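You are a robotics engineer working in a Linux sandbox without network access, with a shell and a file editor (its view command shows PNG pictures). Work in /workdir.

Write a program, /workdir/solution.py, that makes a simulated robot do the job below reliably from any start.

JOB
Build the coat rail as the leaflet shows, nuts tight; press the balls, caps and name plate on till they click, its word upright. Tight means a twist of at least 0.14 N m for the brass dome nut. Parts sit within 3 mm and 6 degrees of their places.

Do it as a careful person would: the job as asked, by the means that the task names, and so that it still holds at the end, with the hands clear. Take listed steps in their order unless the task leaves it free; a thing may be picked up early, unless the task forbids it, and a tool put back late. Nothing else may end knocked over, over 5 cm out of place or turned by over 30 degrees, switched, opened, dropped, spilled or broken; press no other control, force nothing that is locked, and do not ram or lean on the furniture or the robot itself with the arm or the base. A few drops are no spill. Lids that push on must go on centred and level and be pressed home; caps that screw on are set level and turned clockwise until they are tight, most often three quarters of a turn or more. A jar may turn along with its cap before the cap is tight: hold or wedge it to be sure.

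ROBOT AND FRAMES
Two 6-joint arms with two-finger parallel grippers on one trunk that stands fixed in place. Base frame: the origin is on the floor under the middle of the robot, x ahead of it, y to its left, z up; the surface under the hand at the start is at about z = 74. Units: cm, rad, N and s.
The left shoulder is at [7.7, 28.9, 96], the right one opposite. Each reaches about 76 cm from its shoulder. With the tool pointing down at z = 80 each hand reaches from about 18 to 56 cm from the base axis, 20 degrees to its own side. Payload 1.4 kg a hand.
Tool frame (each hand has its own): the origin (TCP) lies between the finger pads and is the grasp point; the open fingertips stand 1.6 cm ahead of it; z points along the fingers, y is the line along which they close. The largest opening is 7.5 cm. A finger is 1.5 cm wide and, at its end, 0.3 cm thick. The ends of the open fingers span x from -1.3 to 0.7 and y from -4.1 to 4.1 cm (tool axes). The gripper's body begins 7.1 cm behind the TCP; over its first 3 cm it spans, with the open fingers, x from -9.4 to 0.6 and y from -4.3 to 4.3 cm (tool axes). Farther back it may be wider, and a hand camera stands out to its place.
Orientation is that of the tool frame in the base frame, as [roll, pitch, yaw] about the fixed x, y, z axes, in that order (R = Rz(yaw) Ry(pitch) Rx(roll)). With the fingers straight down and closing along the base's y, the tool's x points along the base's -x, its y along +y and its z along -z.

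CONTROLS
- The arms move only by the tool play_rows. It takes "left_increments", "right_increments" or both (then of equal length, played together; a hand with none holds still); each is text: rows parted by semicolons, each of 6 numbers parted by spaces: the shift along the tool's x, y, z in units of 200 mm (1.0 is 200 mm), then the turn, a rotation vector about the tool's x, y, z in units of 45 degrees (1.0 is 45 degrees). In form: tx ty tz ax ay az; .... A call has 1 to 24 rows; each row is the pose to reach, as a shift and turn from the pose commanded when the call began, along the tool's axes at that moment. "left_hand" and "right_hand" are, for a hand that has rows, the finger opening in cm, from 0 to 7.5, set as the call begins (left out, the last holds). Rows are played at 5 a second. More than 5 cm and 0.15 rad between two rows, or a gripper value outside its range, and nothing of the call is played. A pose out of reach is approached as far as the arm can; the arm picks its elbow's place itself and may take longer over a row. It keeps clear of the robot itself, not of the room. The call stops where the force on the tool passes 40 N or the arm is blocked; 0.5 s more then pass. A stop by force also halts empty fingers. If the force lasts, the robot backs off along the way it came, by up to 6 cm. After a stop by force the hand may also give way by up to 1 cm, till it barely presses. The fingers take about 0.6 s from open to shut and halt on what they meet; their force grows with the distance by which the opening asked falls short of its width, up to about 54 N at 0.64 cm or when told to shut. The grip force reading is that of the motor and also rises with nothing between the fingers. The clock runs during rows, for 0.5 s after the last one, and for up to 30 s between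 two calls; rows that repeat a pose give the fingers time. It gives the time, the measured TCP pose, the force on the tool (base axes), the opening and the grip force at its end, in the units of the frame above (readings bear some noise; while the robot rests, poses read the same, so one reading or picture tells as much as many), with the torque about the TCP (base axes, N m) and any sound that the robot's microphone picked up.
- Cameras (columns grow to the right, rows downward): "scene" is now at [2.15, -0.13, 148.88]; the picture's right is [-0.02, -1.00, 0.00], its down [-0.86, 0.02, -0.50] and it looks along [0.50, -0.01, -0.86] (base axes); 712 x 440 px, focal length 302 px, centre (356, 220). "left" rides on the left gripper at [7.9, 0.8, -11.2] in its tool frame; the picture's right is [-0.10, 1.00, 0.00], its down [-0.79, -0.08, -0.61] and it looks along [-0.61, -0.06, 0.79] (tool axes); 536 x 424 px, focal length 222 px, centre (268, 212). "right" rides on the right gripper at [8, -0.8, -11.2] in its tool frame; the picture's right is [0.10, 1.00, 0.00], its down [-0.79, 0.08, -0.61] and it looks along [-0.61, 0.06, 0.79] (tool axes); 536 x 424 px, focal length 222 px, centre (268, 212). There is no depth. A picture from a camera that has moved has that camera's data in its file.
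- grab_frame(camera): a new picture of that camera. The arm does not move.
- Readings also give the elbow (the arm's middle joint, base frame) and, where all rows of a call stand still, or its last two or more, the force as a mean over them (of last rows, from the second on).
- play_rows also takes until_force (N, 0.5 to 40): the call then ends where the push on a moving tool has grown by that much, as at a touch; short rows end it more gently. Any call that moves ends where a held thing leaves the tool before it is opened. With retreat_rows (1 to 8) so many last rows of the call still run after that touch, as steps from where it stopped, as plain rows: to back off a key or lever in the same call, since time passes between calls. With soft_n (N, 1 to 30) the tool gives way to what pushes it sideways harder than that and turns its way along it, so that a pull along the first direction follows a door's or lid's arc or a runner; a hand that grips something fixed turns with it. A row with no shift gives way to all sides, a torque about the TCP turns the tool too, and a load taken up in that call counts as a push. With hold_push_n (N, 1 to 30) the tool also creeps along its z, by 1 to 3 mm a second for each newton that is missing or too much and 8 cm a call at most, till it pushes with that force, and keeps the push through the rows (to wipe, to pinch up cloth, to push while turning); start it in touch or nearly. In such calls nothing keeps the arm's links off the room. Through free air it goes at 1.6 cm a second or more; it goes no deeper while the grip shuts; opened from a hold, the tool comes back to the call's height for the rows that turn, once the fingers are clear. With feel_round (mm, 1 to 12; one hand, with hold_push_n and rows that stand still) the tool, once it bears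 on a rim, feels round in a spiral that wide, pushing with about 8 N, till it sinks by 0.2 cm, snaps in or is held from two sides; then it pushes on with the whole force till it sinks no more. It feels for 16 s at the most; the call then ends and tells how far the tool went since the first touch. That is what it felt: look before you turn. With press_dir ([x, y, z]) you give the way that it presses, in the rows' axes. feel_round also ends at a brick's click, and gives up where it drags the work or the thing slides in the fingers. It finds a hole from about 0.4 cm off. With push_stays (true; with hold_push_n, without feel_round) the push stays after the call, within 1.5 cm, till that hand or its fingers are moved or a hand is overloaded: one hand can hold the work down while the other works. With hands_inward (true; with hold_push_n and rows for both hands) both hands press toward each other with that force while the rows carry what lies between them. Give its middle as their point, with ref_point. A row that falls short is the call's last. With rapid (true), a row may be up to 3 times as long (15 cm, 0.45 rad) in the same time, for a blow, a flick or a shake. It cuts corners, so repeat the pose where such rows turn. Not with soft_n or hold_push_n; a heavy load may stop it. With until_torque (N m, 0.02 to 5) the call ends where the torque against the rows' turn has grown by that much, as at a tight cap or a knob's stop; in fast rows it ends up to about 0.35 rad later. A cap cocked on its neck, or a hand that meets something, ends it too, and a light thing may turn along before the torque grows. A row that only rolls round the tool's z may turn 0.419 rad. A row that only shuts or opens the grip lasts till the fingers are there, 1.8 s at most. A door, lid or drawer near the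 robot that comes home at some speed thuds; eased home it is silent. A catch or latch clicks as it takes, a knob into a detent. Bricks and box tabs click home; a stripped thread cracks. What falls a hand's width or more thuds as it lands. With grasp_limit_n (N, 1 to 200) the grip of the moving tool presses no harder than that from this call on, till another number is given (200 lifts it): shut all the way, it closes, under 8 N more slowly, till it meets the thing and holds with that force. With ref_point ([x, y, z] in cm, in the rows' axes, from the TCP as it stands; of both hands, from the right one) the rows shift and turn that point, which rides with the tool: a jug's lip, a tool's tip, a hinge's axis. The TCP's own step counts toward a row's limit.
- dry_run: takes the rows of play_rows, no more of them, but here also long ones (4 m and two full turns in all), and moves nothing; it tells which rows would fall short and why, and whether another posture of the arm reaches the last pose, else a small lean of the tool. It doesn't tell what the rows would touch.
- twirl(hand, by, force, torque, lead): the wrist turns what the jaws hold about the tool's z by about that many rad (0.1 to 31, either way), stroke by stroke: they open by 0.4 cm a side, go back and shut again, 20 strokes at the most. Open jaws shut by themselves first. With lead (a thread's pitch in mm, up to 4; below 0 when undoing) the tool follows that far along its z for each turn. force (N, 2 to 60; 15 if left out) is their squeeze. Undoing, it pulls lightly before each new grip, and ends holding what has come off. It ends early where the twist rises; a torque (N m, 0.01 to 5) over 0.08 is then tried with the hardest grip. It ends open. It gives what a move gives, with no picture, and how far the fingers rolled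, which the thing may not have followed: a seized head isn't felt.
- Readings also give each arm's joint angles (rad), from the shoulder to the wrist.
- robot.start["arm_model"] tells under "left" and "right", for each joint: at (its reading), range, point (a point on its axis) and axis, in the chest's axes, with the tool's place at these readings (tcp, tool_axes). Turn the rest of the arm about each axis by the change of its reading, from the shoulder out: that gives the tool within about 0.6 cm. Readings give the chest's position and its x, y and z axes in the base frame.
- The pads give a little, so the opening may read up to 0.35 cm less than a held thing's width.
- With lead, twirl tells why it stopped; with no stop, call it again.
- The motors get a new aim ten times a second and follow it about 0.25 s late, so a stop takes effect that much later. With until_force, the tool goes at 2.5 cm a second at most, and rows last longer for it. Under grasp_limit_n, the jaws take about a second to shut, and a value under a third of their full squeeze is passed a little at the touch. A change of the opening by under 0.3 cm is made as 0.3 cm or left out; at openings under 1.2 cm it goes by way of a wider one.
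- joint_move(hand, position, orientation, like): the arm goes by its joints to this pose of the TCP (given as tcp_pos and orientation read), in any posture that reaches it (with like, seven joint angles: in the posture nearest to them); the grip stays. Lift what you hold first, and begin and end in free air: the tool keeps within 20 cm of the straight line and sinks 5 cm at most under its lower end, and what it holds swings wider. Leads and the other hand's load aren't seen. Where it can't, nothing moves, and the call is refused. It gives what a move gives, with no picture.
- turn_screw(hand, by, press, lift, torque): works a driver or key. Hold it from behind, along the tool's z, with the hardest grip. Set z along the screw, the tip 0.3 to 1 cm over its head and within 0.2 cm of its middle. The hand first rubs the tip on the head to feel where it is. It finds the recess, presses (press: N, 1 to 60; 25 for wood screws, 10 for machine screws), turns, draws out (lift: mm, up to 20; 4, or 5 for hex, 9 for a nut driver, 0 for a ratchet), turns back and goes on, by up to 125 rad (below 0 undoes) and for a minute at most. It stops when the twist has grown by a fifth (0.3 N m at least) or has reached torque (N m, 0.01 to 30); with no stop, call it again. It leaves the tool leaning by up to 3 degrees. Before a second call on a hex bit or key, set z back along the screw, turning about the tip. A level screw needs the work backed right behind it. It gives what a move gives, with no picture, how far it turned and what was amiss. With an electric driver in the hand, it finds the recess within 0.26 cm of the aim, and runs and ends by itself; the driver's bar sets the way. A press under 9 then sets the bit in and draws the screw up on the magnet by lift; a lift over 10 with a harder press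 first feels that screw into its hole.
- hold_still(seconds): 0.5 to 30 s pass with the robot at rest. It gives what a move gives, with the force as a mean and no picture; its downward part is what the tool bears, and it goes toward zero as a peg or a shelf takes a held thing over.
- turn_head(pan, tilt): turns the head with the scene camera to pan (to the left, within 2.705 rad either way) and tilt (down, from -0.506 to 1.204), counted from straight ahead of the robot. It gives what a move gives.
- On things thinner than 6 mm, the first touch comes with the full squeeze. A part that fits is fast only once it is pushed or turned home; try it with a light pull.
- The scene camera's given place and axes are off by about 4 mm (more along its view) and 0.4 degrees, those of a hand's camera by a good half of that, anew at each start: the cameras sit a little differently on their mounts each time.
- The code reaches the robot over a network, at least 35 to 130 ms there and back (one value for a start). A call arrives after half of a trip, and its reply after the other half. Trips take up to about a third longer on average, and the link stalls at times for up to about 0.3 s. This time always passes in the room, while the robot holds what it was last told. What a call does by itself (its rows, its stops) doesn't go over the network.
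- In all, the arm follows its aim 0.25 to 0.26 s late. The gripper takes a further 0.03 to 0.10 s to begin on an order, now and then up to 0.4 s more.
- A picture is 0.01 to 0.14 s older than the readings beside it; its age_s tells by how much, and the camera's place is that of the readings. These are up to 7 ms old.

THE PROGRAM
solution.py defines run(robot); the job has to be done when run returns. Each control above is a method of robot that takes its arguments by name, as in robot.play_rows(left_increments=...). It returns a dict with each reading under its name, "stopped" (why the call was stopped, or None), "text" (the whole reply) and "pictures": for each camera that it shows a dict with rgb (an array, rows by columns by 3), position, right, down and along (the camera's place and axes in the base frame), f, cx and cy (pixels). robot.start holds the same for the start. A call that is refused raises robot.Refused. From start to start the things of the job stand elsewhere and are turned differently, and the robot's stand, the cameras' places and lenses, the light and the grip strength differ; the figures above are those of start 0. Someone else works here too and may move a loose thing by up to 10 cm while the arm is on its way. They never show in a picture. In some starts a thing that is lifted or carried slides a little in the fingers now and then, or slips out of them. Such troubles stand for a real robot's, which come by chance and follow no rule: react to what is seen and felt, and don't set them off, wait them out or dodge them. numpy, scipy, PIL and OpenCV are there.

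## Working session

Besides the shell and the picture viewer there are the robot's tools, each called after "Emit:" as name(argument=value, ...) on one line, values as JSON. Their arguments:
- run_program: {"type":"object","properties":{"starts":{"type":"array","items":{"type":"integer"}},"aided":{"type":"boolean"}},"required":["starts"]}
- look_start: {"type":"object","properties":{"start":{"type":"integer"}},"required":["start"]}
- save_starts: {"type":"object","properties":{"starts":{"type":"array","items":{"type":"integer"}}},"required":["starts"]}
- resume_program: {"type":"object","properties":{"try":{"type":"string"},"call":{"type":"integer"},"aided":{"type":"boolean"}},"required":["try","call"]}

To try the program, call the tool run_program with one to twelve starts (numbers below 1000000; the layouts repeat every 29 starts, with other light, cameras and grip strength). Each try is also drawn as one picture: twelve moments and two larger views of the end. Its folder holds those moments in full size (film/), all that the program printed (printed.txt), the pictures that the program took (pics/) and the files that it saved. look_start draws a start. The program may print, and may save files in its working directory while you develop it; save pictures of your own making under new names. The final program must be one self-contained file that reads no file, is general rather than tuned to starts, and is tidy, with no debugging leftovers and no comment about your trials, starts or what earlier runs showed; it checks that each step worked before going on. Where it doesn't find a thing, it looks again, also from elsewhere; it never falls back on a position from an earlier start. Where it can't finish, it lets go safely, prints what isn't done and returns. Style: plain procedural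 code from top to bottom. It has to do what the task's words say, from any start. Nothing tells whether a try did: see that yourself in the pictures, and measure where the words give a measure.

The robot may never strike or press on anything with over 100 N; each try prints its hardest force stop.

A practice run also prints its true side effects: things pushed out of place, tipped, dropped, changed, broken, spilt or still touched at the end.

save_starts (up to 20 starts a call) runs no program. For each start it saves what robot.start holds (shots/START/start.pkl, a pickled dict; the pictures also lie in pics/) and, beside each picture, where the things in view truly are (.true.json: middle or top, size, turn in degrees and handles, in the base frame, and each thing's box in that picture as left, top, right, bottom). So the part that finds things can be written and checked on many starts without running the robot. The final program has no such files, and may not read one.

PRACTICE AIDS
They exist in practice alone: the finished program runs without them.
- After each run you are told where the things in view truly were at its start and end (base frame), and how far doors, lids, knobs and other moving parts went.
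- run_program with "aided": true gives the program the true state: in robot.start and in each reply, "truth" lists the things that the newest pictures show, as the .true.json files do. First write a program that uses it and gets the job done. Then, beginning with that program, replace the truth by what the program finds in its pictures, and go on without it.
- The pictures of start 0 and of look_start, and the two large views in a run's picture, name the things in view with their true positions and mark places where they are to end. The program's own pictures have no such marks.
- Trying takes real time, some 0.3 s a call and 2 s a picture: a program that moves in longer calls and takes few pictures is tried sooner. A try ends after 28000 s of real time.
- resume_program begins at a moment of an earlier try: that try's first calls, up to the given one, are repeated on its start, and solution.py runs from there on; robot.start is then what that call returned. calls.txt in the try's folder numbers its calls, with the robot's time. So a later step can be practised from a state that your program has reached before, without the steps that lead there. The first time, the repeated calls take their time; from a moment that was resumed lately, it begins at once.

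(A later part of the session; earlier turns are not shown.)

```bash
cd /workdir; sed -n '/^def work_down/,$p' solution.py | head -420
```

```text
def work_down(seat):
    """Lowers the held part; where it bears too early, taps round with it till it sinks on.

    Returns whether it got down over its stud, pin or clip."""
    hand, kind = W.held.hand, W.held.kind
    start, inward = aimed(hand), np.arctan2(*(arm_base(hand) - seat[:3, 3])[1::-1])
    heights, bias = [], np.zeros(3)
    for tap in range(16):
        if tap:
            wanted = rot(2, inward + 2.4 * (tap - 1)) @ [0.11 * np.sqrt(tap), 0, 0]
            twist = 0 if kind in ROUND else 0.035 * np.sin(1.7 * (tap - 1))
            touch = shifted(about(start, seat[:3, 3], twist), wanted + bias + (aimed(hand) - start)[2, 3] * UP)
            play(hand, [shifted(aimed(hand), 0.9 * UP), *shifted(touch, np.outer([0.9, 0.45], UP))], free=False)
            bias += 0.5 * (wanted - (tool(hand) @ W.held.in_hand - seat)[:3, 3]) * [1, 1, 0]
        heights.append(lower(seat, -0.6, 4))
        if not holds():
            raise Trouble("the %s has slipped" % kind)
        if not W.snapped and np.linalg.norm((tool(hand) @ W.held.in_hand - seat)[:2, 3]) > 0.8 and heights[-1] < 0.6:
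            return False
        if W.snapped or heights[-1] < SEATS[kind][3] or (kind == "cap" and heights[-1] < np.median(heights[:-1] or 0) - 0.2):
            return True
    return False


def catch_clip(seat):
    """Sets the name plate down tilted, draws it till a corner of its hollow catches the clip, and lays it flat.

    Returns whether it sank over the clip."""
    hand, grip = W.held.hand, inverse(W.held.in_hand)
    corners = np.array([(-1, 1, 0), (1, 1, 0), (-1, -1, 0), (1, -1, 0)])
    tilted_over = seat @ pose(0.35 * corners + 0.8 * UP, turn(corners[:, [1, 0, 2]] * [-0.04, 0.12, 0])) @ grip
    cost = effort(hand, shifted(tilted_over, -0.4 * UP), W.held.grip.width, obstacles())
    for i in np.argsort(cost)[:max((cost < cost.min() + 4).sum(), 1)]:
        inward = -seat[:3, :3] @ corners[i]
        play(hand, [shifted(aimed(hand), 0.9 * UP), shifted(tilted_over[i], 0.3 * UP), tilted_over[i]])
        play(hand, [tilted_over[i]])
        height, start = lower(seat, -0.3, 2.5), tool(hand)
        shares = np.minimum(np.arange(8) / 6, 1)
        play(hand, [pushing(hand, shifted(start, 0.45 * k * inward), 3.3 * k * inward - UP) for k in shares], free=False)
        flat = pose((tool(hand) @ W.held.in_hand)[:3, 3] - 0.2 * UP, seat[:3, :3]) @ grip
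        play(hand, [pushing(hand, t, 2.2 * inward - 4 * UP) for t in line(tool(hand), flat, 1, 0.04)], free=False)
        play(hand, [pushing(hand, pose(tool(hand)[:3, 3], flat[:3, :3]), -4 * UP)], free=False)
        if not holds():
            raise Trouble("the name has slipped")
        if W.snapped or height_over(seat) < height - 0.11:
            return True
    return False


def press_on(seat):
    """Presses a ball, a cap or the name plate home, ever harder.  Returns whether it snapped in."""
    hand = W.held.hand
    if not (catch_clip if W.held.kind == "name" else work_down)(seat):
        return False
    # The wrist gives way across this line, and is led that way to keep the push upright.
    start, stiff = aimed(hand), unit(tool(hand)[:3, :3] @ (HAND + WRIST * UP))
    for _ in range(22):
        if W.snapped or force(hand)[2] > 32 or np.linalg.norm(force(hand)) > 37 or height_over(seat) < -1.2:
            break
        aside = force(hand) * [1, 1, 0]
        if not play(hand, [shifted(aimed(hand), (aside - (aside @ stiff) * stiff) / 20 - 0.25 * UP)], free=False):
            break
    pressed = force(hand)[2] > 12
    if not W.snapped:
        play(hand, line(aimed(hand), start, 0.7), free=False)
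    if W.snapped or not pressed:
        return W.snapped
    let_go(hand)
    raise Trouble("a %s does not snap in" % W.parts[-1].kind)


# How far to either side fingers that straddle a hook can turn.
STRADDLE = 0.115


def turned_from(start, hand):
    """How far a hand is turned clockwise from a pose."""
    return (1 - turn_of(tool(hand)[:3, :3] @ start[:3, :3].T)[2]) % (2 * np.pi) - 1


def screw_on(seat):
    """Starts a nut on its stud and turns it down, stroke by stroke.  Returns whether it got tight."""
    part, hand = W.held, W.held.hand
    turns = pose(seat[:3, 3] + 0.2 * UP, W.rail[:3, :3]) @ TURNS["nut"]
    steps, cost = free_strokes(effort(hand, turns @ inverse(part.in_hand), part.grip.width, obstacles()))
    first = cost.argmin()
    span, ahead = (np.radians(10 * steps[first]), 0) if steps[first] else (2 * STRADDLE, STRADDLE)
    lower(seat, -0.1, 5)
    begun = wrap(yaw_of(turns[first]) + ahead - np.arctan2(-tool(hand)[0, 1], tool(hand)[1, 1]))
    centre = (tool(hand) @ part.in_hand)[:3, 3]
    start, turned, stops = about(tool(hand), centre, -begun), 0, 0
    if begun < 0.3:
        play(hand, [about(aimed(hand), centre, -begun)], free=False)
        begun = 0
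    angles = np.linspace(0, max(span - begun, 0), int(span / 0.13) + 2)
    play(hand, about(aimed(hand), centre, angles), free=False, until_torque=0.3)
    if not is_fast():
        return False
    angles = np.linspace(0, span, int(span / 0.26) + 2)
    while turned < 80:
        stroke = about(shifted(start, -min(turned / 63, 0.55) * UP), centre, angles)
        back = stroke[angles < turned_from(start, hand) - 0.05][::-1]
        play(hand, np.r_[[aimed(hand)], back, stroke[:1]], 3.1, free=False, rapid=True)
        opened = turned_from(start, hand)
        if force(hand)[2] < 5:
            # The hand creeps off over many strokes, and is drawn back while it is free.
            W.aim[hand] = shifted(W.aim[hand], 0.3 * (read_pose(hand) - W.aim[hand])[:3, 3])
        if stops:
            play(hand, stroke[:1], 0, free=False)
            slowly = np.arange(0, min(0.65 * span, 0.9), min(0.1 * span, 0.06))
            free = play(hand, about(stroke[0], centre, slowly[1:]), free=False, until_torque=0.2)
        else:
            free = play(hand, np.r_[stroke[[0, 0]], stroke], 0, free=False, rapid=True, until_torque=0.14)
        gained = turned_from(start, hand) - opened
        turned += max(gained, 0.1)
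        if not holds():
            raise Trouble("a nut has come off")
        stops = 0 if free else stops + 1
        if stops >= (3 if turned > 30 else 8) and gained < 0.2:
            return True
    let_go(hand)
    raise Trouble("a nut does not get tight")


def on_seat(kind, index):
    """The part that is seen to lie on a seat, or None."""
    local = on_rail(kind, index)
    part = SimpleNamespace(kind=kind, colour=PLATES[index] if kind == "plate" else None, index=index, pose=W.rail @ local,
                           hand=nearest_hand(apply(W.rail, local[:3, 3])))
    for _ in range(3 if W.fast or W.snapped else 1):
        views, frame = look_at_rail(part.hand, local)
        spread = [0.3, 0.3, 0.3, 0.03, 0.03, 1e-4 if kind in ROUND else 0.05]
        part.pose, quality = fit(views, outline(part), frame @ local @ pose(0.2 * UP), spread, (9, 6, 4, 2.5), slack=5e-4)
        part.off = inverse(frame @ local) @ part.pose
        if np.median(quality) > 0.2:
            part.on_rail = local @ part.off
            return part
    W.fast = W.snapped = False
    return None


def is_home(part):
    """Whether a part that lies on its seat is fast and in its place."""
    in_place = np.abs(part.off[:3, 3]).max() < 0.3 and np.linalg.norm(turn_of(part.off[:3, :3])) < 0.15
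    return W.snapped if part.kind in ("ball", "cap", "name") else in_place and (W.fast or part.kind != "nut")


# ------------------------------------------------------------------ the job

FITTING = {"plate": work_down, "hook": work_down, "nut": screw_on, "ball": press_on, "cap": press_on, "name": press_on}
# The leaflet's steps, in their order.
STEPS = [(kind, index) for kind in FITTING for index in range({"cap": 2, "name": 1}.get(kind, 4))]
# What has to be on a station before a kind of part goes on.
NEEDS = {"hook": "plate", "nut": "hook", "ball": "nut"}


def put_aside():
    """Puts the held part on the table, upright if that can be."""
    rests = rot(2, np.radians(np.arange(0, 360, 15)))[:, None] @ np.array(RESTS[W.held.kind])
    places, crowding = free_places(W.held.kind, rests, obstacles())
    lift_off()
    put_down(places.reshape(-1, 4, 4), (crowding - places[..., 2, 2]).ravel())


def release(hand):
    """Sets whatever a hand still holds down right below it, and lifts the hand."""
    if W.held and gap(hand) > 0.3:
        lower(pose(TABLE * UP), -2, 4)
        if holds():
            return let_go(hand)
        play(hand, [tool(hand)], max(gap(hand) + 0.8, 2), free=False)
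    lift(hand, 3)


def recover():
    """Frees the working hand after a mishap."""
    if W.working:
        W.lost = tool(W.working)[:3, 3]
        with suppress(*W.mishaps):
            if holds():
                return put_aside()
        with suppress(*W.mishaps):
            release(W.working)
    W.held = None


def gather():
    """Brings in the parts that lie behind the rail, while the hands can still pass over it."""
    for seen in [part for part in W.parts if within(middle_of(part), W.rail @ pose([25, 0, 0]), (20, 22))]:
        try:
            part = confirm(look_from_head(), seen.kind, seen.colour, middle_of(seen), middle_of(seen))
            if part is not None:
                part = fetch(part)
                relay(part, approach(part, None))
        except W.mishaps:
            recover()


def fit_part(kind, index, part):
    """Fits a part to its seat: the one that already lies there, or else a loose one."""
    seat = W.rail @ on_rail(kind, index)
    if part is None:
        part = fetch(find_loose(kind, PLATES[index] if kind == "plate" else None, seat[:3, 3]))
    else:
        seen = find_parts(look_from_head())
        W.parts = [one for one in seen if np.linalg.norm(middle_of(one) - middle_of(part)) > 2] + [part]
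        if not is_on(part, seat):
            examine(part, part.hand)
    lies_on = is_on(part, seat)
    way = approach(part, seat) if lies_on else make_ready(part, seat)
    marks = find_seat(way.hand, kind, index)
    grasp(part, way)
    W.fast = lies_on and FITTING[kind](shifted(way.pose, (seat - way.pose)[2, 3] * UP))
    for _ in range(3):
        if not W.fast:
            take_up()
            seat = hover(index, *marks)
            W.fast = FITTING[kind](seat)
    if not W.fast:
        raise Trouble("a %s does not go on" % kind)
    let_go(part.hand)


def do_step(kind, index):
    """Tries a step, each time in a somewhat different way, till its part is fast and seen in its place."""
    W.fast, W.snapped, W.mirages, W.lost = False, False, [], W.rail[:3, 3]
    for attempt in range(14 if W.reply["clock"] < 7000 else 4):
        W.whim = min(0.4 * attempt, 2)
        try:
            part = on_seat(kind, index) if attempt else None
            if part is None or not is_home(part):
                fit_part(kind, index, part)
                part = on_seat(kind, index)
            if part is None or not is_home(part):
                raise Trouble("the %s does not sit in its place" % kind)
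            part.pose = W.rail @ part.on_rail
            W.fitted.append(part)
            return
        except W.mishaps as trouble:
            reason = str(trouble)
            recover()
    print("Gave up on %s %d: %s" % (kind, index + 1, reason))


def run(robot):
    begin(robot)
    try:
        calibrate()
        gather()
        for kind, index in STEPS:
            if kind not in NEEDS or fitted(NEEDS[kind], index):
                do_step(kind, index)
    except W.mishaps as trouble:
        print("Stopped:", trouble)
    for _ in range(3):
        try:
            park()
        except W.mishaps:
            recover()
    undone = ["%s %d" % (kind, index + 1) for kind, index in STEPS if not fitted(kind, index)]
    print("Not done: " + ", ".join(undone) if undone else "The coat rail is built.")
```

Emit:
run_program(starts=[600,601,602,603,604,605,606,607,608,609,610,611], aided=false)

```text
start 600: the program ran to its end; ended at 4127 s after 2648 calls; force stops 0; side effects: none; picture: runs/051_start600/film.png
truly, at the start (base frame, cm): red back plate middle [48.1, 15.3, 75.7], turned -80.0 degrees; swan neck hook middle [68.4, 43.3, 77.3], turned -66.0 degrees; yellow back plate middle [45.7, 29.1, 75.7], turned -80.0 degrees; swan neck hook middle [52.8, 47.3, 77.3], turned -81.0 degrees; green back plate middle [49.4, 8.4, 75.7], turned -80.0 degrees; swan neck hook middle [52.5, 40.8, 77.3], turned -89.0 degrees; blue back plate middle [46.9, 22.2, 75.7], turned -80.0 degrees; swan neck hook middle [45.2, 51.8, 77.3], turned -8.0 degrees; brass dome nut middle [47.7, -2.6, 74.9], turned 154.0 degrees; white ball middle [69.9, -34.2, 75.0], turned 80.0 degrees; brass dome nut middle [46.8, -31.2, 74.9], turned -100.0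 degrees; white ball middle [57.3, -10.8, 75.0], turned 53.0 degrees; brass dome nut middle [43.2, -8.0, 74.9], turned 133.0 degrees; white ball middle [75.2, -15.7, 75.0], turned 144.0 degrees; brass dome nut middle [51.2, -33.8, 74.9], turned 0.0 degrees; white ball middle [51.2, -30.0, 75.0], turned -165.0 degrees
truly, at the end (base frame, cm): red back plate middle [64.7, 29.5, 76.8], turned -90.0 degrees; swan neck hook middle [63.1, 29.4, 80.3], turned -89.0 degrees; yellow back plate middle [64.7, 21.5, 76.8], turned -91.0 degrees; swan neck hook middle [63.2, 8.5, 80.3], turned -91.0 degrees; green back plate middle [64.7, 8.5, 76.8], turned -90.0 degrees; swan neck hook middle [63.1, 21.5, 80.3], turned -91.0 degrees; blue back plate middle [64.7, 0.5, 76.8], turned -90.0 degrees; swan neck hook middle [63.2, 0.5, 80.3], turned -90.0 degrees; brass dome nut middle [65.9, 29.5, 78.3], turned 149.0 degrees; white ball middle [61.5, 29.4, 84.0], turned 120.0 degrees; brass dome nut middle [65.9, 8.5, 78.3], turned -177.0 degrees; white ball middle [61.5, 21.6, 84.0], turned 112.0 degrees; brass dome nut middle [65.9, 21.5, 78.3], turned -143.0 degrees; white ball middle [61.6, 0.5, 84.0], turned 36.0 degrees; brass dome nut middle [65.9, 0.5, 78.3], turned -55.0 degrees; white ball middle [61.6, 8.5, 84.0], turned 167.0 degrees
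The coat rail is built.

start 601: the program ran to its end; ended at 2560 s after 1623 calls; force stops 0; side effects: none; picture: runs/051_start601/film.png
truly, at the start (base frame, cm): red back plate middle [34.6, 22.2, 75.7], turned -93.0 degrees; yellow back plate middle [35.4, 36.1, 75.7], turned -93.0 degrees; green back plate middle [34.2, 15.2, 75.7], turned -93.0 degrees; swan neck hook middle [41.5, 57.8, 77.3], turned 175.0 degrees; blue back plate middle [35.0, 29.2, 75.7], turned -93.0 degrees; swan neck hook middle [61.8, 64.1, 77.3], turned 1.0 degrees; brass dome nut middle [41.0, 12.6, 74.9], turned -51.0 degrees; white ball middle [60.7, -23.0, 75.0], turned -176.0 degrees; brass dome nut middle [49.1, -1.1, 75.0], turned -148.0 degrees; white ball middle [66.6, 0.0, 75.0], turned -42.0 degrees; brass dome nut middle [35.8, -18.6, 74.9], turned 107.0 degrees; white ball middle [56.4, -8.0, 76.0], turned -40.0 degrees; brass dome nut middle [44.7, 28.1, 74.9], turned 131.0 degrees; white ball middle [35.5, 0.2, 75.0], turned 125.0 degrees; copper cover cap middle [54.3, -16.1, 76.3], turned -90.0 degrees; copper cover cap middle [59.9, -4.9, 76.3], turned -90.0 degrees
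truly, at the end (base frame, cm): red back plate middle [54.6, 39.5, 76.8], turned -91.0 degrees; swan neck hook middle [53.1, 10.5, 80.3], turned -89.0 degrees; yellow back plate middle [54.7, 31.5, 76.8], turned -91.0 degrees; swan neck hook middle [53.1, 39.5, 80.3], turned -90.0 degrees; green back plate middle [54.7, 18.5, 76.8], turned -90.0 degrees; swan neck hook middle [53.1, 31.5, 80.3], turned -90.0 degrees; blue back plate middle [54.6, 10.5, 76.8], turned -90.0 degrees; swan neck hook middle [53.1, 18.5, 80.3], turned -90.0 degrees; brass dome nut middle [55.8, 31.6, 78.3], turned 81.0 degrees; white ball middle [51.5, 10.5, 84.0], turned -66.0 degrees; brass dome nut middle [55.8, 18.6, 78.3], turned 169.0 degrees; white ball middle [51.5, 39.5, 84.0], turned -2.0 degrees; white ball middle [51.5, 18.5, 84.0], turned -125.0 degrees; brass dome nut middle [55.8, 39.6, 78.3], turned -94.0 degrees; white ball middle [51.5, 31.5, 84.0], turned -105.0 degrees; copper cover cap middle [54.0, 5.9, 77.2], turned -18.0 degrees
The coat rail is built.

start 602: the program ran to its end; ended at 2770 s after 1626 calls; force stops 0; side effects: none; picture: runs/051_start602/film.png
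truly, at the start (base frame, cm): red back plate middle [30.3, 15.9, 75.7], turned -86.0 degrees; swan neck hook middle [58.1, 37.5, 77.3], turned -115.0 degrees; yellow back plate middle [29.4, 29.8, 75.7], turned -86.0 degrees; swan neck hook middle [43.3, 45.4, 77.3], turned -47.0 degrees; green back plate middle [30.8, 8.9, 75.7], turned -86.0 degrees; swan neck hook middle [30.6, 40.0, 77.3], turned -135.0 degrees; blue back plate middle [29.9, 22.9, 75.7], turned -86.0 degrees; swan neck hook middle [56.0, 50.8, 77.3], turned -73.0 degrees; brass dome nut middle [31.3, -31.0, 74.9], turned -105.0 degrees; white ball middle [70.7, -27.6, 75.0], turned 134.0 degrees; brass dome nut middle [41.7, -14.8, 74.9], turned -29.0 degrees; white ball middle [36.7, -6.3, 75.0], turned 41.0 degrees; brass dome nut middle [46.9, -29.3, 76.1], turned -139.0 degrees; white ball middle [48.0, -15.2, 75.0], turned 81.0 degrees; brass dome nut middle [63.1, -16.5, 74.9], turned 98.0 degrees; white ball middle [57.8, -11.8, 75.0], turned 47.0 degrees
truly, at the end (base frame, cm): red back plate middle [49.6, 24.6, 76.8], turned -90.0 degrees; swan neck hook middle [48.2, 24.5, 80.3], turned -90.0 degrees; yellow back plate middle [49.6, 16.5, 76.8], turned -90.0 degrees; swan neck hook middle [48.1, -4.5, 80.3], turned -89.0 degrees; green back plate middle [49.7, 3.5, 76.8], turned -90.0 degrees; swan neck hook middle [48.2, 3.5, 80.3], turned -90.0 degrees; blue back plate middle [49.7, -4.5, 76.8], turned -90.0 degrees; swan neck hook middle [48.2, 16.5, 80.3], turned -90.0 degrees; brass dome nut middle [50.8, 3.5, 78.3], turned -35.0 degrees; white ball middle [46.6, 3.6, 84.0], turned -103.0 degrees; brass dome nut middle [50.9, 24.5, 78.3], turned 83.0 degrees; white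 ball middle [46.6, 24.5, 84.0], turned 132.0 degrees; brass dome nut middle [50.8, -4.5, 78.3], turned -11.0 degrees; white ball middle [46.6, 16.5, 84.0], turned 46.0 degrees; brass dome nut middle [50.9, 16.5, 78.3], turned 30.0 degrees; white ball middle [46.5, -4.6, 84.0], turned -71.0 degrees
The coat rail is built.

start 603: the program ran to its end; ended at 3447 s after 1850 calls; force stops 0; side effects: none; picture: runs/051_start603/film.png
truly, at the start (base frame, cm): red back plate middle [32.8, 24.6, 75.7], turned -88.0 degrees; swan neck hook middle [46.5, 55.4, 77.3], turned -159.0 degrees; yellow back plate middle [32.3, 38.6, 75.7], turned -88.0 degrees; swan neck hook middle [56.6, 61.6, 77.3], turned 72.0 degrees; green back plate middle [33.1, 17.6, 75.7], turned -88.0 degrees; swan neck hook middle [32.5, 50.8, 77.3], turned -142.0 degrees; blue back plate middle [32.6, 31.6, 75.7], turned -88.0 degrees; swan neck hook middle [59.2, 42.0, 77.3], turned -30.0 degrees; brass dome nut middle [34.1, -2.8, 74.8], turned 9.0 degrees; white ball middle [27.0, -14.1, 75.0], turned -62.0 degrees; brass dome nut middle [35.6, 13.8, 76.3], turned -176.0 degrees; white ball middle [37.4, 1.9, 75.0], turned -121.0 degrees; brass dome nut middle [46.6, -10.6, 75.7], turned 26.0 degrees; white ball middle [61.0, 0.7, 75.0], turned -107.0 degrees; brass dome nut middle [49.2, -23.5, 74.9], turned -134.0 degrees; white ball middle [63.2, -4.5, 75.0], turned 41.0 degrees
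truly, at the end (base frame, cm): red back plate middle [49.6, 39.5, 76.8], turned -90.0 degrees; swan neck hook middle [48.2, 39.5, 80.3], turned -90.0 degrees; yellow back plate middle [49.7, 31.5, 76.8], turned -90.0 degrees; swan neck hook middle [54.5, 84.2, 74.8], turned -84.0 degrees; green back plate middle [49.6, 18.5, 76.8], turned -90.0 degrees; swan neck hook middle [48.1, 31.6, 80.3], turned -90.0 degrees; blue back plate middle [49.6, 10.5, 76.8], turned -92.0 degrees; swan neck hook middle [48.1, 18.6, 80.3], turned -91.0 degrees; brass dome nut middle [50.8, 31.5, 78.3], turned -105.0 degrees; white ball middle [27.0, -14.1, 75.0], turned -62.0 degrees; brass dome nut middle [50.8, 39.5, 78.3], turned -22.0 degrees; white ball middle [46.6, 39.5, 84.0], turned -11.0 degrees; brass dome nut middle [46.9, -9.1, 75.7], turned 40.0 degrees; white ball middle [46.5, 31.6, 84.0], turned -138.0 degrees; brass dome nut middle [50.8, 18.5, 78.3], turned -71.0 degrees; white ball middle [46.5, 18.6, 84.0], turned 131.0 degrees
Gave up on hook 4: a hook cannot be gripped
Not done: hook 4, nut 4, ball 4

start 604: the program ran to its end; ended at 2442 s after 1501 calls; force stops 0; side effects: none; picture: runs/051_start604/film.png
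truly, at the start (base frame, cm): red back plate middle [27.0, 24.9, 75.7], turned -97.0 degrees; swan neck hook middle [54.5, 36.4, 77.3], turned 176.0 degrees; yellow back plate middle [28.7, 38.8, 75.7], turned -97.0 degrees; swan neck hook middle [23.9, 53.7, 77.3], turned -174.0 degrees; green back plate middle [26.2, 17.9, 75.7], turned -97.0 degrees; swan neck hook middle [47.3, 52.9, 77.3], turned -99.0 degrees; blue back plate middle [27.9, 31.8, 75.7], turned -97.0 degrees; swan neck hook middle [43.6, 63.0, 77.3], turned -75.0 degrees; brass dome nut middle [28.4, -3.8, 74.9], turned 127.0 degrees; white ball middle [58.1, -15.2, 75.0], turned 27.0 degrees; brass dome nut middle [20.7, 6.7, 74.9], turned 8.0 degrees; white ball middle [46.8, -29.3, 75.0], turned -67.0 degrees; brass dome nut middle [26.7, -20.3, 74.9], turned -78.0 degrees; white ball middle [30.4, 23.0, 76.9], turned -143.0 degrees; brass dome nut middle [24.7, 23.0, 76.6], turned 180.0 degrees; white ball middle [54.6, -9.4, 75.0], turned 89.0 degrees
truly, at the end (base frame, cm): red back plate middle [44.6, 34.5, 76.8], turned -90.0 degrees; swan neck hook middle [43.1, 26.5, 80.3], turned -90.0 degrees; yellow back plate middle [44.6, 26.6, 76.8], turned -90.0 degrees; swan neck hook middle [43.1, 13.6, 80.3], turned -90.0 degrees; green back plate middle [44.5, 13.6, 76.8], turned -90.0 degrees; swan neck hook middle [43.1, 34.5, 80.3], turned -90.0 degrees; blue back plate middle [44.6, 5.5, 76.8], turned -90.0 degrees; swan neck hook middle [43.2, 5.5, 80.3], turned -90.0 degrees; brass dome nut middle [45.8, 13.5, 78.3], turned -87.0 degrees; white ball middle [41.5, 13.6, 84.0], turned 97.0 degrees; brass dome nut middle [45.8, 26.5, 78.3], turned -8.0 degrees; white ball middle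 [41.5, 5.5, 84.0], turned 54.0 degrees; brass dome nut middle [45.8, 5.5, 78.3], turned 68.0 degrees; white ball middle [41.5, 34.5, 84.0], turned -115.0 degrees; brass dome nut middle [45.8, 34.5, 78.3], turned -108.0 degrees; white ball middle [41.5, 26.5, 84.0], turned 50.0 degrees
The coat rail is built.

start 605: the program ran to its end; ended at 2774 s after 1717 calls; force stops 0; side effects: none; picture: runs/051_start605/film.png
truly, at the start (base frame, cm): red back plate middle [37.2, 28.7, 75.7], turned -96.0 degrees; swan neck hook middle [44.2, 64.8, 77.3], turned -100.0 degrees; yellow back plate middle [38.7, 42.6, 75.7], turned -97.0 degrees; swan neck hook middle [73.6, 54.6, 77.3], turned -44.0 degrees; green back plate middle [36.4, 21.7, 75.7], turned -97.0 degrees; swan neck hook middle [44.3, 54.7, 77.3], turned 62.0 degrees; blue back plate middle [38.0, 35.6, 75.7], turned -97.0 degrees; swan neck hook middle [61.4, 47.2, 77.3], turned -87.0 degrees; brass dome nut middle [39.5, 28.0, 76.7], turned 69.0 degrees; white ball middle [56.8, -4.9, 75.0], turned -95.0 degrees; brass dome nut middle [43.9, -29.5, 74.8], turned -45.0 degrees; white ball middle [32.2, 8.6, 75.0], turned 121.0 degrees; brass dome nut middle [55.7, -30.8, 74.9], turned 6.0 degrees; white ball middle [33.5, -15.0, 75.0], turned 90.0 degrees; brass dome nut middle [68.4, -13.6, 74.9], turned 30.0 degrees; white ball middle [45.9, -4.7, 75.0], turned 6.0 degrees
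truly, at the end (base frame, cm): red back plate middle [54.6, 34.5, 76.8], turned -90.0 degrees; swan neck hook middle [53.1, 5.5, 80.3], turned -90.0 degrees; yellow back plate middle [54.7, 26.5, 76.8], turned -90.0 degrees; swan neck hook middle [53.2, 13.5, 80.3], turned -90.0 degrees; green back plate middle [54.7, 13.6, 76.8], turned -88.0 degrees; swan neck hook middle [53.1, 26.5, 80.3], turned -89.0 degrees; blue back plate middle [54.7, 5.5, 76.8], turned -90.0 degrees; swan neck hook middle [53.1, 34.5, 80.3], turned -89.0 degrees; brass dome nut middle [55.8, 34.5, 78.3], turned 38.0 degrees; white ball middle [51.6, 13.5, 84.0], turned -116.0 degrees; brass dome nut middle [55.8, 5.5, 78.3], turned -161.0 degrees; white ball middle [51.5, 34.5, 84.0], turned 80.0 degrees; brass dome nut middle [55.8, 13.5, 78.3], turned 7.0 degrees; white ball middle [51.5, 5.5, 84.0], turned 99.0 degrees; brass dome nut middle [55.8, 26.5, 78.3], turned 50.0 degrees; white ball middle [51.5, 26.5, 84.0], turned 10.0 degrees
The coat rail is built.

start 606: the program ran to its end; ended at 2324 s after 1427 calls; force stops 0; side effects: none; picture: runs/051_start606/film.png
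truly, at the start (base frame, cm): red back plate middle [30.3, 13.1, 75.7], turned -92.0 degrees; swan neck hook middle [37.1, 45.2, 77.3], turned -124.0 degrees; yellow back plate middle [30.8, 27.1, 75.7], turned -92.0 degrees; swan neck hook middle [56.6, 20.7, 77.3], turned -15.0 degrees; green back plate middle [30.0, 6.1, 75.7], turned -92.0 degrees; swan neck hook middle [56.2, 37.0, 77.3], turned -52.0 degrees; blue back plate middle [30.5, 20.1, 75.7], turned -92.0 degrees; swan neck hook middle [56.5, 46.6, 77.3], turned 124.0 degrees; brass dome nut middle [48.0, -32.3, 75.7], turned -91.0 degrees; white ball middle [56.6, 0.9, 75.0], turned 135.0 degrees; brass dome nut middle [32.9, -7.5, 74.9], turned 25.0 degrees; white ball middle [56.2, -30.4, 75.0], turned -144.0 degrees; brass dome nut middle [40.6, -25.5, 76.1], turned -2.0 degrees; white ball middle [28.2, -16.7, 75.0], turned 79.0 degrees; brass dome nut middle [43.2, -14.8, 74.9], turned 161.0 degrees; white ball middle [27.0, -3.3, 75.0], turned 67.0 degrees
truly, at the end (base frame, cm): red back plate middle [44.6, 24.5, 76.8], turned -90.0 degrees; swan neck hook middle [43.1, 16.4, 80.3], turned -87.0 degrees; yellow back plate middle [44.6, 16.4, 76.8], turned -89.0 degrees; swan neck hook middle [43.1, -4.6, 80.3], turned -90.0 degrees; green back plate middle [44.6, 3.5, 76.8], turned -90.0 degrees; swan neck hook middle [43.2, 24.5, 80.3], turned -90.0 degrees; blue back plate middle [44.7, -4.5, 76.8], turned -90.0 degrees; swan neck hook middle [43.1, 3.4, 80.3], turned -90.0 degrees; brass dome nut middle [45.8, -4.5, 78.3], turned -118.0 degrees; white ball middle [41.5, 16.3, 84.0], turned 174.0 degrees; brass dome nut middle [45.8, 24.5, 78.3], turned -123.0 degrees; white ball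 middle [41.5, -4.6, 84.0], turned -143.0 degrees; brass dome nut middle [45.8, 3.5, 78.3], turned 155.0 degrees; white ball middle [41.5, 3.4, 84.0], turned 119.0 degrees; brass dome nut middle [45.8, 16.5, 78.3], turned 115.0 degrees; white ball middle [41.5, 24.5, 84.0], turned -154.0 degrees
The coat rail is built.

start 607: the program ran to its end; ended at 2927 s after 1901 calls; force stops 0; side effects: none; picture: runs/051_start607/film.png
truly, at the start (base frame, cm): red back plate middle [39.4, 1.1, 75.7], turned -95.0 degrees; swan neck hook middle [35.8, 36.7, 77.3], turned -159.0 degrees; yellow back plate middle [40.6, 15.1, 75.7], turned -95.0 degrees; swan neck hook middle [69.8, 31.7, 77.3], turned 148.0 degrees; green back plate middle [38.9, -5.9, 75.7], turned -95.0 degrees; swan neck hook middle [58.9, 57.3, 77.3], turned -129.0 degrees; blue back plate middle [40.0, 8.1, 75.7], turned -95.0 degrees; swan neck hook middle [54.5, 46.3, 77.3], turned 29.0 degrees; brass dome nut middle [48.1, -37.5, 74.9], turned 33.0 degrees; white ball middle [50.8, -14.7, 75.0], turned 168.0 degrees; brass dome nut middle [58.8, -29.7, 76.1], turned 79.0 degrees; white ball middle [56.4, -24.6, 75.9], turned 83.0 degrees; brass dome nut middle [39.5, -34.6, 75.2], turned 147.0 degrees; white ball middle [52.0, -35.7, 75.0], turned 1.0 degrees; brass dome nut middle [31.5, 3.1, 74.9], turned 1.0 degrees; white ball middle [62.5, -7.4, 75.0], turned 69.0 degrees
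truly, at the end (base frame, cm): red back plate middle [54.7, 24.5, 76.8], turned -90.0 degrees; swan neck hook middle [53.1, 16.5, 80.3], turned -90.0 degrees; yellow back plate middle [54.7, 16.6, 76.8], turned -90.0 degrees; swan neck hook middle [53.2, -4.4, 80.3], turned -90.0 degrees; green back plate middle [54.7, 3.5, 76.8], turned -90.0 degrees; swan neck hook middle [53.2, 3.5, 80.3], turned -90.0 degrees; blue back plate middle [54.6, -4.4, 76.8], turned -90.0 degrees; swan neck hook middle [53.1, 24.5, 80.3], turned -89.0 degrees; brass dome nut middle [55.8, 3.5, 78.3], turned -54.0 degrees; white ball middle [51.5, 24.5, 84.0], turned -122.0 degrees; brass dome nut middle [55.8, -4.5, 78.3], turned -120.0 degrees; white ball middle [51.5, 16.5, 84.0], turned 89.0 degrees; white ball middle [51.5, 3.5, 84.0], turned 121.0 degrees; brass dome nut middle [55.8, 24.5, 78.3], turned 81.0 degrees; white ball middle [51.6, -4.4, 84.0], turned -162.0 degrees; copper cover cap middle [54.0, -9.2, 77.2], turned -59.0 degrees
The coat rail is built.

start 608: the program ran to its end; ended at 4259 s after 2264 calls; force stops 0; side effects: none; picture: runs/051_start608/film.png
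truly, at the start (base frame, cm): red back plate middle [24.9, 5.7, 75.7], turned -89.0 degrees; swan neck hook middle [52.8, 55.3, 77.3], turned 7.0 degrees; yellow back plate middle [24.8, 19.7, 75.7], turned -89.0 degrees; swan neck hook middle [25.0, 32.3, 77.3], turned -119.0 degrees; green back plate middle [25.0, -1.3, 75.7], turned -89.0 degrees; swan neck hook middle [34.9, 42.3, 77.3], turned 27.0 degrees; blue back plate middle [24.9, 12.7, 75.7], turned -89.0 degrees; swan neck hook middle [42.3, 52.6, 77.3], turned 134.0 degrees; brass dome nut middle [35.1, 10.5, 74.9], turned -67.0 degrees; white ball middle [30.5, -15.5, 75.0], turned -16.0 degrees; brass dome nut middle [38.0, -17.7, 75.7], turned -128.0 degrees; white ball middle [54.5, -20.7, 75.0], turned 58.0 degrees; brass dome nut middle [54.5, -14.6, 74.9], turned 24.0 degrees; white ball middle [24.2, -12.4, 75.1], turned -5.0 degrees; brass dome nut middle [59.7, -18.0, 74.9], turned -101.0 degrees; white ball middle [35.0, -37.8, 75.0], turned 52.0 degrees
truly, at the end (base frame, cm): red back plate middle [44.6, 24.5, 76.8], turned -88.0 degrees; swan neck hook middle [43.1, 3.5, 80.3], turned -89.0 degrees; yellow back plate middle [44.6, 16.5, 76.8], turned -90.0 degrees; swan neck hook middle [43.1, 24.5, 80.3], turned -89.0 degrees; green back plate middle [44.6, 3.5, 76.8], turned -90.0 degrees; swan neck hook middle [43.2, -4.5, 80.3], turned -89.0 degrees; blue back plate middle [44.6, -4.5, 76.8], turned -90.0 degrees; swan neck hook middle [43.1, 16.6, 80.3], turned -92.0 degrees; brass dome nut middle [45.8, 24.5, 78.3], turned 156.0 degrees; white ball middle [41.5, 16.6, 84.0], turned 64.0 degrees; brass dome nut middle [45.8, 3.5, 78.3], turned -50.0 degrees; white ball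 middle [41.5, 3.5, 84.0], turned -16.0 degrees; brass dome nut middle [45.8, 16.5, 78.3], turned -90.0 degrees; white ball middle [41.5, 24.5, 84.0], turned -15.0 degrees; brass dome nut middle [45.8, -4.5, 78.3], turned -3.0 degrees; white ball middle [41.5, -4.5, 84.0], turned 22.0 degrees
The coat rail is built.

start 609: the program ran to its end; ended at 2986 s after 1978 calls; force stops 0; side effects: none; picture: runs/051_start609/film.png
truly, at the start (base frame, cm): red back plate middle [40.7, 13.0, 75.7], turned -90.0 degrees; swan neck hook middle [48.6, 45.2, 77.3], turned 95.0 degrees; yellow back plate middle [40.7, 26.9, 75.7], turned -90.0 degrees; swan neck hook middle [66.1, 22.2, 77.3], turned -37.0 degrees; green back plate middle [40.7, 5.9, 75.7], turned -90.0 degrees; swan neck hook middle [47.9, 52.4, 77.3], turned 115.0 degrees; blue back plate middle [40.7, 19.9, 75.7], turned -90.0 degrees; swan neck hook middle [38.1, 47.3, 77.3], turned -8.0 degrees; brass dome nut middle [35.5, 3.9, 75.1], turned 83.0 degrees; brass dome nut middle [38.0, -23.7, 74.9], turned -32.0 degrees; white ball middle [41.4, -37.6, 75.0], turned -2.0 degrees; brass dome nut middle [64.5, -8.5, 74.9], turned -35.0 degrees; white ball middle [45.9, 8.2, 75.1], turned -93.0 degrees; brass dome nut middle [40.3, 9.9, 75.6], turned 142.0 degrees; white ball middle [67.4, -16.5, 75.0], turned -115.0 degrees; copper cover cap middle [57.3, -36.3, 76.3], turned -92.0 degrees
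truly, at the end (base frame, cm): red back plate middle [54.7, 24.5, 76.8], turned -90.0 degrees; swan neck hook middle [53.2, 24.6, 80.3], turned -90.0 degrees; yellow back plate middle [54.7, 16.5, 76.8], turned -90.0 degrees; swan neck hook middle [53.2, 3.5, 80.3], turned -89.0 degrees; green back plate middle [54.7, 3.5, 76.8], turned -89.0 degrees; swan neck hook middle [53.1, -4.5, 80.3], turned -88.0 degrees; blue back plate middle [54.7, -4.5, 76.8], turned -91.0 degrees; swan neck hook middle [53.2, 16.5, 80.3], turned -91.0 degrees; brass dome nut middle [55.9, 16.5, 78.3], turned 157.0 degrees; white ball middle [51.5, -4.6, 84.0], turned -160.0 degrees; brass dome nut middle [55.8, 3.5, 78.3], turned -34.0 degrees; white ball middle [51.5, 3.5, 84.0], turned -51.0 degrees; brass dome nut middle [55.8, -4.5, 78.3], turned -58.0 degrees; white ball middle [51.5, 24.6, 84.0], turned -165.0 degrees; brass dome nut middle [55.9, 24.5, 78.3], turned 151.0 degrees; white ball middle [51.6, 16.5, 84.0], turned -91.0 degrees
The coat rail is built.

start 610: the program ran to its end; ended at 2531 s after 1603 calls; force stops 0; side effects: none; picture: runs/051_start610/film.png
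truly, at the start (base frame, cm): red back plate middle [36.9, 14.2, 75.7], turned -93.0 degrees; swan neck hook middle [34.2, 42.4, 77.3], turned 47.0 degrees; yellow back plate middle [37.6, 28.2, 75.7], turned -93.0 degrees; green back plate middle [36.5, 7.2, 75.7], turned -93.0 degrees; swan neck hook middle [37.3, 51.4, 77.3], turned -136.0 degrees; blue back plate middle [37.2, 21.2, 75.7], turned -93.0 degrees; swan neck hook middle [56.9, 51.5, 77.3], turned -177.0 degrees; brass dome nut middle [45.8, 12.0, 74.9], turned 116.0 degrees; white ball middle [51.5, -29.0, 75.0], turned 72.0 degrees; brass dome nut middle [30.5, -8.6, 74.9], turned -130.0 degrees; white ball middle [56.9, -5.1, 75.0], turned -17.0 degrees; brass dome nut middle [39.8, -4.6, 74.9], turned 73.0 degrees; white ball middle [41.2, -26.9, 75.0], turned 115.0 degrees; brass dome nut middle [43.0, 7.2, 74.9], turned -142.0 degrees; white ball middle [69.7, -10.9, 75.0], turned -158.0 degrees; copper cover cap middle [54.7, -22.6, 76.3], turned -90.0 degrees
truly, at the end (base frame, cm): red back plate middle [54.6, 34.6, 76.8], turned -90.0 degrees; swan neck hook middle [53.1, 26.5, 80.3], turned -89.0 degrees; yellow back plate middle [54.7, 26.5, 76.8], turned -90.0 degrees; swan neck hook middle [53.2, 5.6, 80.3], turned -90.0 degrees; green back plate middle [54.7, 13.5, 76.8], turned -90.0 degrees; swan neck hook middle [53.2, 13.5, 80.3], turned -91.0 degrees; blue back plate middle [54.7, 5.6, 76.8], turned -90.0 degrees; swan neck hook middle [53.2, 34.5, 80.3], turned -90.0 degrees; brass dome nut middle [55.9, 34.5, 78.3], turned 142.0 degrees; white ball middle [51.5, 5.6, 84.0], turned 49.0 degrees; brass dome nut middle [55.9, 5.5, 78.3], turned -13.0 degrees; white ball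 middle [51.6, 34.5, 84.0], turned -57.0 degrees; brass dome nut middle [55.9, 13.5, 78.3], turned 141.0 degrees; white ball middle [51.6, 13.5, 84.0], turned -171.0 degrees; brass dome nut middle [55.9, 26.5, 78.3], turned -21.0 degrees; white ball middle [51.5, 26.5, 84.0], turned 150.0 degrees
The coat rail is built.

start 611: the program ran to its end; ended at 2165 s after 1361 calls; force stops 0; side effects: none; picture: runs/051_start611/film.png
truly, at the start (base frame, cm): red back plate middle [27.7, 26.7, 75.7], turned -91.0 degrees; swan neck hook middle [64.2, 68.9, 77.3], turned -170.0 degrees; yellow back plate middle [27.9, 40.7, 75.7], turned -91.0 degrees; swan neck hook middle [44.0, 61.0, 77.3], turned -21.0 degrees; green back plate middle [27.6, 19.7, 75.7], turned -91.0 degrees; swan neck hook middle [29.0, 49.3, 77.3], turned -85.0 degrees; blue back plate middle [27.8, 33.7, 75.7], turned -91.0 degrees; swan neck hook middle [55.1, 66.6, 77.3], turned -78.0 degrees; brass dome nut middle [34.4, -11.3, 74.9], turned -39.0 degrees; white ball middle [27.2, -4.1, 75.0], turned 124.0 degrees; brass dome nut middle [19.1, 21.9, 74.9], turned -130.0 degrees; white ball middle [31.1, 5.0, 75.1], turned 64.0 degrees; brass dome nut middle [25.5, 0.9, 74.9], turned -132.0 degrees; white ball middle [44.8, -7.3, 76.0], turned 173.0 degrees; brass dome nut middle [52.9, -5.5, 75.7], turned 98.0 degrees; white ball middle [21.0, -3.1, 75.0], turned 64.0 degrees
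truly, at the end (base frame, cm): red back plate middle [44.6, 44.5, 76.8], turned -90.0 degrees; swan neck hook middle [43.1, 15.5, 80.3], turned -88.0 degrees; yellow back plate middle [44.7, 36.5, 76.8], turned -90.0 degrees; swan neck hook middle [43.2, 44.5, 80.3], turned -91.0 degrees; green back plate middle [44.6, 23.5, 76.8], turned -90.0 degrees; swan neck hook middle [43.2, 36.6, 80.3], turned -90.0 degrees; blue back plate middle [44.6, 15.5, 76.8], turned -90.0 degrees; swan neck hook middle [43.1, 23.5, 80.3], turned -89.0 degrees; brass dome nut middle [45.8, 23.5, 78.3], turned -9.0 degrees; white ball middle [41.6, 36.6, 84.0], turned -176.0 degrees; brass dome nut middle [45.8, 15.5, 78.3], turned 32.0 degrees; white ball middle [41.6, 44.6, 84.0], turned 138.0 degrees; brass dome nut middle [45.8, 44.5, 78.3], turned 24.0 degrees; white ball middle [41.5, 23.5, 84.0], turned 134.0 degrees; brass dome nut middle [45.8, 36.5, 78.3], turned -34.0 degrees; white ball middle [41.5, 15.4, 84.0], turned -58.0 degrees
The coat rail is built.
```

```bash
cd /workdir; cp solution.py dev/final_051.py; ls runs/051_start603 | head; ls runs/051_start603/pics | wc -l; head -5 runs/051_start603/calls.txt | cut -c1-250; for s in 600 601 602 603 604 605 606 607 608 609 610 611; do echo $s $(grep -c -i "snap" runs/051_start$s/calls.txt) $(grep -c -i "pop" runs/051_start$s/calls.txt) $(grep -c -i "thud" runs/051_start$s/calls.txt) $(grep -c -i "left the tool" runs/051_start$s/calls.txt); done
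```

```text
calls.txt
film
film.png
pics
printed.txt
solution.py
1082
1 3.4 s play_rows
2 5.2 s play_rows
3 6.6 s turn_head
4 7.7 s hold_still
5 7.8 s grab_frame
600 0 0 0 0
601 0 0 0 0
602 0 0 0 0
603 0 0 0 0
604 0 0 0 0
605 0 0 0 0
606 0 0 0 0
607 0 0 0 0
608 0 0 0 0
609 0 0 0 0
610 0 0 0 0
611 0 0 0 0
```

View /workdir/runs/051_start603/film.png

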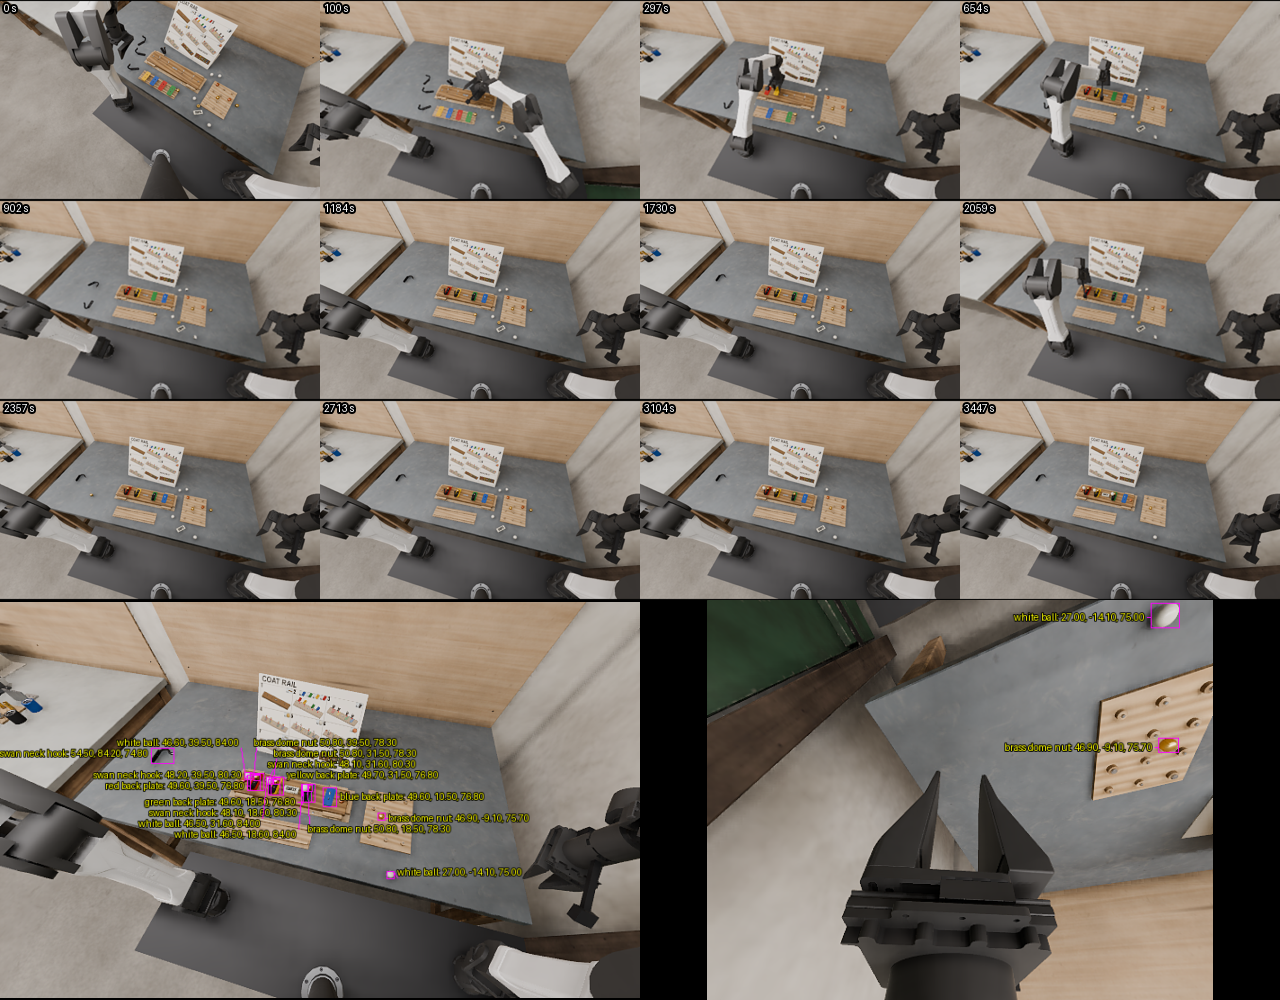

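```bash
cd /workdir/runs/051_start603; ls pics | head -8; awk '$2>880 && $2<1330' calls.txt | awk '{printf "%s:%s:%s ", $1,int($2),substr($4,1,4)}' | fold -w 200; cat pics/$(ls pics | grep json | sed -n 100p) | head -40
```

```text
000_left.json
000_left.png
000_right.json
000_right.png
000_scene.json
000_scene.png
006_scene.json
006_scene.png
534:881:play 535:881:grab 536:882:play 537:883:play 538:884:play 539:885:play 540:887:play 541:890:play 542:890:grab 543:892:play 544:892:grab 545:896:play 546:896:grab 547:901:play 548:901:grab 549:9
11:play 550:911:grab 551:914:play 552:914:grab 553:919:play 554:919:grab 555:924:play 556:924:grab 557:927:play 558:927:grab 559:932:play 560:932:grab 561:936:play 562:936:grab 563:937:play 564:938:pl
ay 565:939:play 566:941:play 567:942:play 568:942:grab 569:948:play 570:949:play 571:950:play 572:950:grab 573:951:play 574:951:grab 575:952:play 576:952:grab 577:953:play 578:953:grab 579:954:play 58
0:955:play 581:955:play 582:956:play 583:957:play 584:958:play 585:959:play 586:959:play 587:960:play 588:962:play 589:963:play 590:965:play 591:965:grab 592:968:play 593:968:grab 594:972:play 595:972
:grab 596:977:play 597:977:grab 598:987:play 599:987:grab 600:990:play 601:990:grab 602:995:play 603:995:grab 604:1002:play 605:1002:grab 606:1003:play 607:1004:play 608:1005:play 609:1007:play 610:10
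07:grab 611:1008:play 612:1013:play 613:1014:play 614:1015:play 615:1016:play 616:1017:play 617:1018:play 618:1019:play 619:1020:play 620:1024:play 621:1024:grab 622:1027:play 623:1027:grab 624:1030:p
lay 625:1030:grab 626:1035:play 627:1036:grab 628:1047:play 629:1047:grab 630:1052:play 631:1052:grab 632:1057:play 633:1057:grab 634:1063:play 635:1063:grab 636:1065:play 637:1065:play 638:1067:play 
639:1068:play 640:1069:play 641:1073:play 642:1073:grab 643:1076:play 644:1076:grab 645:1081:play 646:1081:grab 647:1087:play 648:1088:play 649:1088:grab 650:1099:play 651:1099:grab 652:1103:play 653:
1103:grab 654:1105:play 655:1105:grab 656:1113:play 657:1113:grab 658:1114:play 659:1115:play 660:1116:play 661:1117:play 662:1119:play 663:1123:play 664:1123:grab 665:1126:play 666:1126:grab 667:1131
:play 668:1132:grab 669:1137:play 670:1139:play 671:1139:grab 672:1147:play 673:1148:grab 674:1151:play 675:1151:grab 676:1155:play 677:1155:grab 678:1162:play 679:1162:grab 680:1163:play 681:1164:pla
y 682:1165:play 683:1166:play 684:1167:play 685:1168:play 686:1172:play 687:1172:grab 688:1175:play 689:1175:grab 690:1177:play 691:1177:grab 692:1183:play 693:1183:grab 694:1192:play 695:1192:grab 69
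6:1197:play 697:1198:grab 698:1200:play 699:1200:grab 700:1207:play 701:1208:play 702:1209:play 703:1210:play 704:1215:play 705:1217:play 706:1221:play 707:1221:grab 708:1230:play 709:1230:grab 710:12
34:play 711:1234:grab 712:1237:play 713:1237:grab 714:1244:play 715:1244:grab 716:1246:play 717:1247:play 718:1248:play 719:1249:play 720:1251:play 721:1255:play 722:1255:grab 723:1258:play 724:1258:g
rab 725:1261:play 726:1261:grab 727:1267:play 728:1268:play 729:1268:grab 730:1278:play 731:1278:grab 732:1283:play 733:1284:grab 734:1286:play 735:1286:grab 736:1293:play 737:1293:grab 738:1294:play 
739:1295:play 740:1296:play 741:1297:play 742:1299:play 743:1303:play 744:1303:grab 745:1305:play 746:1305:grab 747:1308:play 748:1308:grab 749:1313:play 750:1313:grab 751:1325:play 752:1326:grab {"position": [43.77, 34.37, 90.71], "right": [-0.947, 0.028, -0.32], "down": [-0.2174, 0.6772, 0.7029], "along": [0.2363, 0.7353, -0.6352], "f": 222.2, "cx": 268.0, "cy": 212.0, "age_s": 0.138}
```

```bash
cd /workdir/runs/051_start603; python - <<'E'
import glob,cv2,numpy as np,os
fs=[f for f in sorted(glob.glob('pics/*.png'),key=lambda f:int(os.path.basename(f).split('_')[0]))]
print([os.path.basename(f)[:-4] for f in fs[170:260]])
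E
```

```text
['563_left', '565_left', '567_left', '569_scene', '571_left', '573_left', '575_left', '577_left', '584_left', '586_left', '588_left', '591_scene', '593_left', '595_left', '597_left', '599_left', '601_left', '603_left', '605_left', '611_left', '616_left', '618_left', '620_left', '622_left', '635_left', '637_left', '639_left', '641_scene', '643_left', '645_left', '647_left', '649_left', '654_left', '665_left', '667_left', '670_left', '672_scene', '674_left', '676_left', '678_left', '680_left', '687_left', '689_left', '691_left', '694_scene', '696_left', '698_left', '700_left', '702_left', '709_left', '711_left', '713_left', '716_scene', '718_left', '720_left', '722_left', '724_left', '732_left', '734_left', '736_left', '738_scene', '740_left', '742_left', '744_left', '752_scene', '754_left', '756_left', '758_left', '760_left', '767_left', '769_left', '771_left', '774_scene', '776_left', '778_left', '780_left', '782_left', '789_left', '791_left', '793_left', '795_scene', '797_left', '800_left', '802_left', '805_left', '807_left', '809_left', '811_scene', '813_left', '815_left']
```

```bash
cd /workdir/runs/051_start603; python - <<'E'
import glob,cv2,numpy as np,os
names=['569_scene','591_scene','641_scene','672_scene','694_scene','716_scene','738_scene','752_scene','774_scene','795_scene','811_scene']
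import re
allsc=sorted([os.path.basename(f)[:-4] for f in glob.glob('pics/*_scene.png')],key=lambda s:int(s.split('_')[0]))
names=[n for n in allsc if 569<=int(n.split('_')[0])<=1100][:16]
print(names)
ims=[]
for n in names:
    im=cv2.imread('pics/%s.png'%n)[80:280,120:360]
    im=cv2.resize(im,None,fx=1.4,fy=1.4)
    cv2.putText(im,n,(5,15),0,0.5,(0,255,255),1)
    ims.append(im)
while len(ims)%4: ims.append(ims[0]*0)
cv2.imwrite('/workdir/v/a.png',np.vstack([np.hstack(ims[i:i+4]) for i in range(0,len(ims),4)]))
E
```

```text
['569_scene', '591_scene', '641_scene', '672_scene', '694_scene', '716_scene', '738_scene', '752_scene', '774_scene', '795_scene', '811_scene', '827_scene', '843_scene', '860_scene', '876_scene', '892_scene']
```

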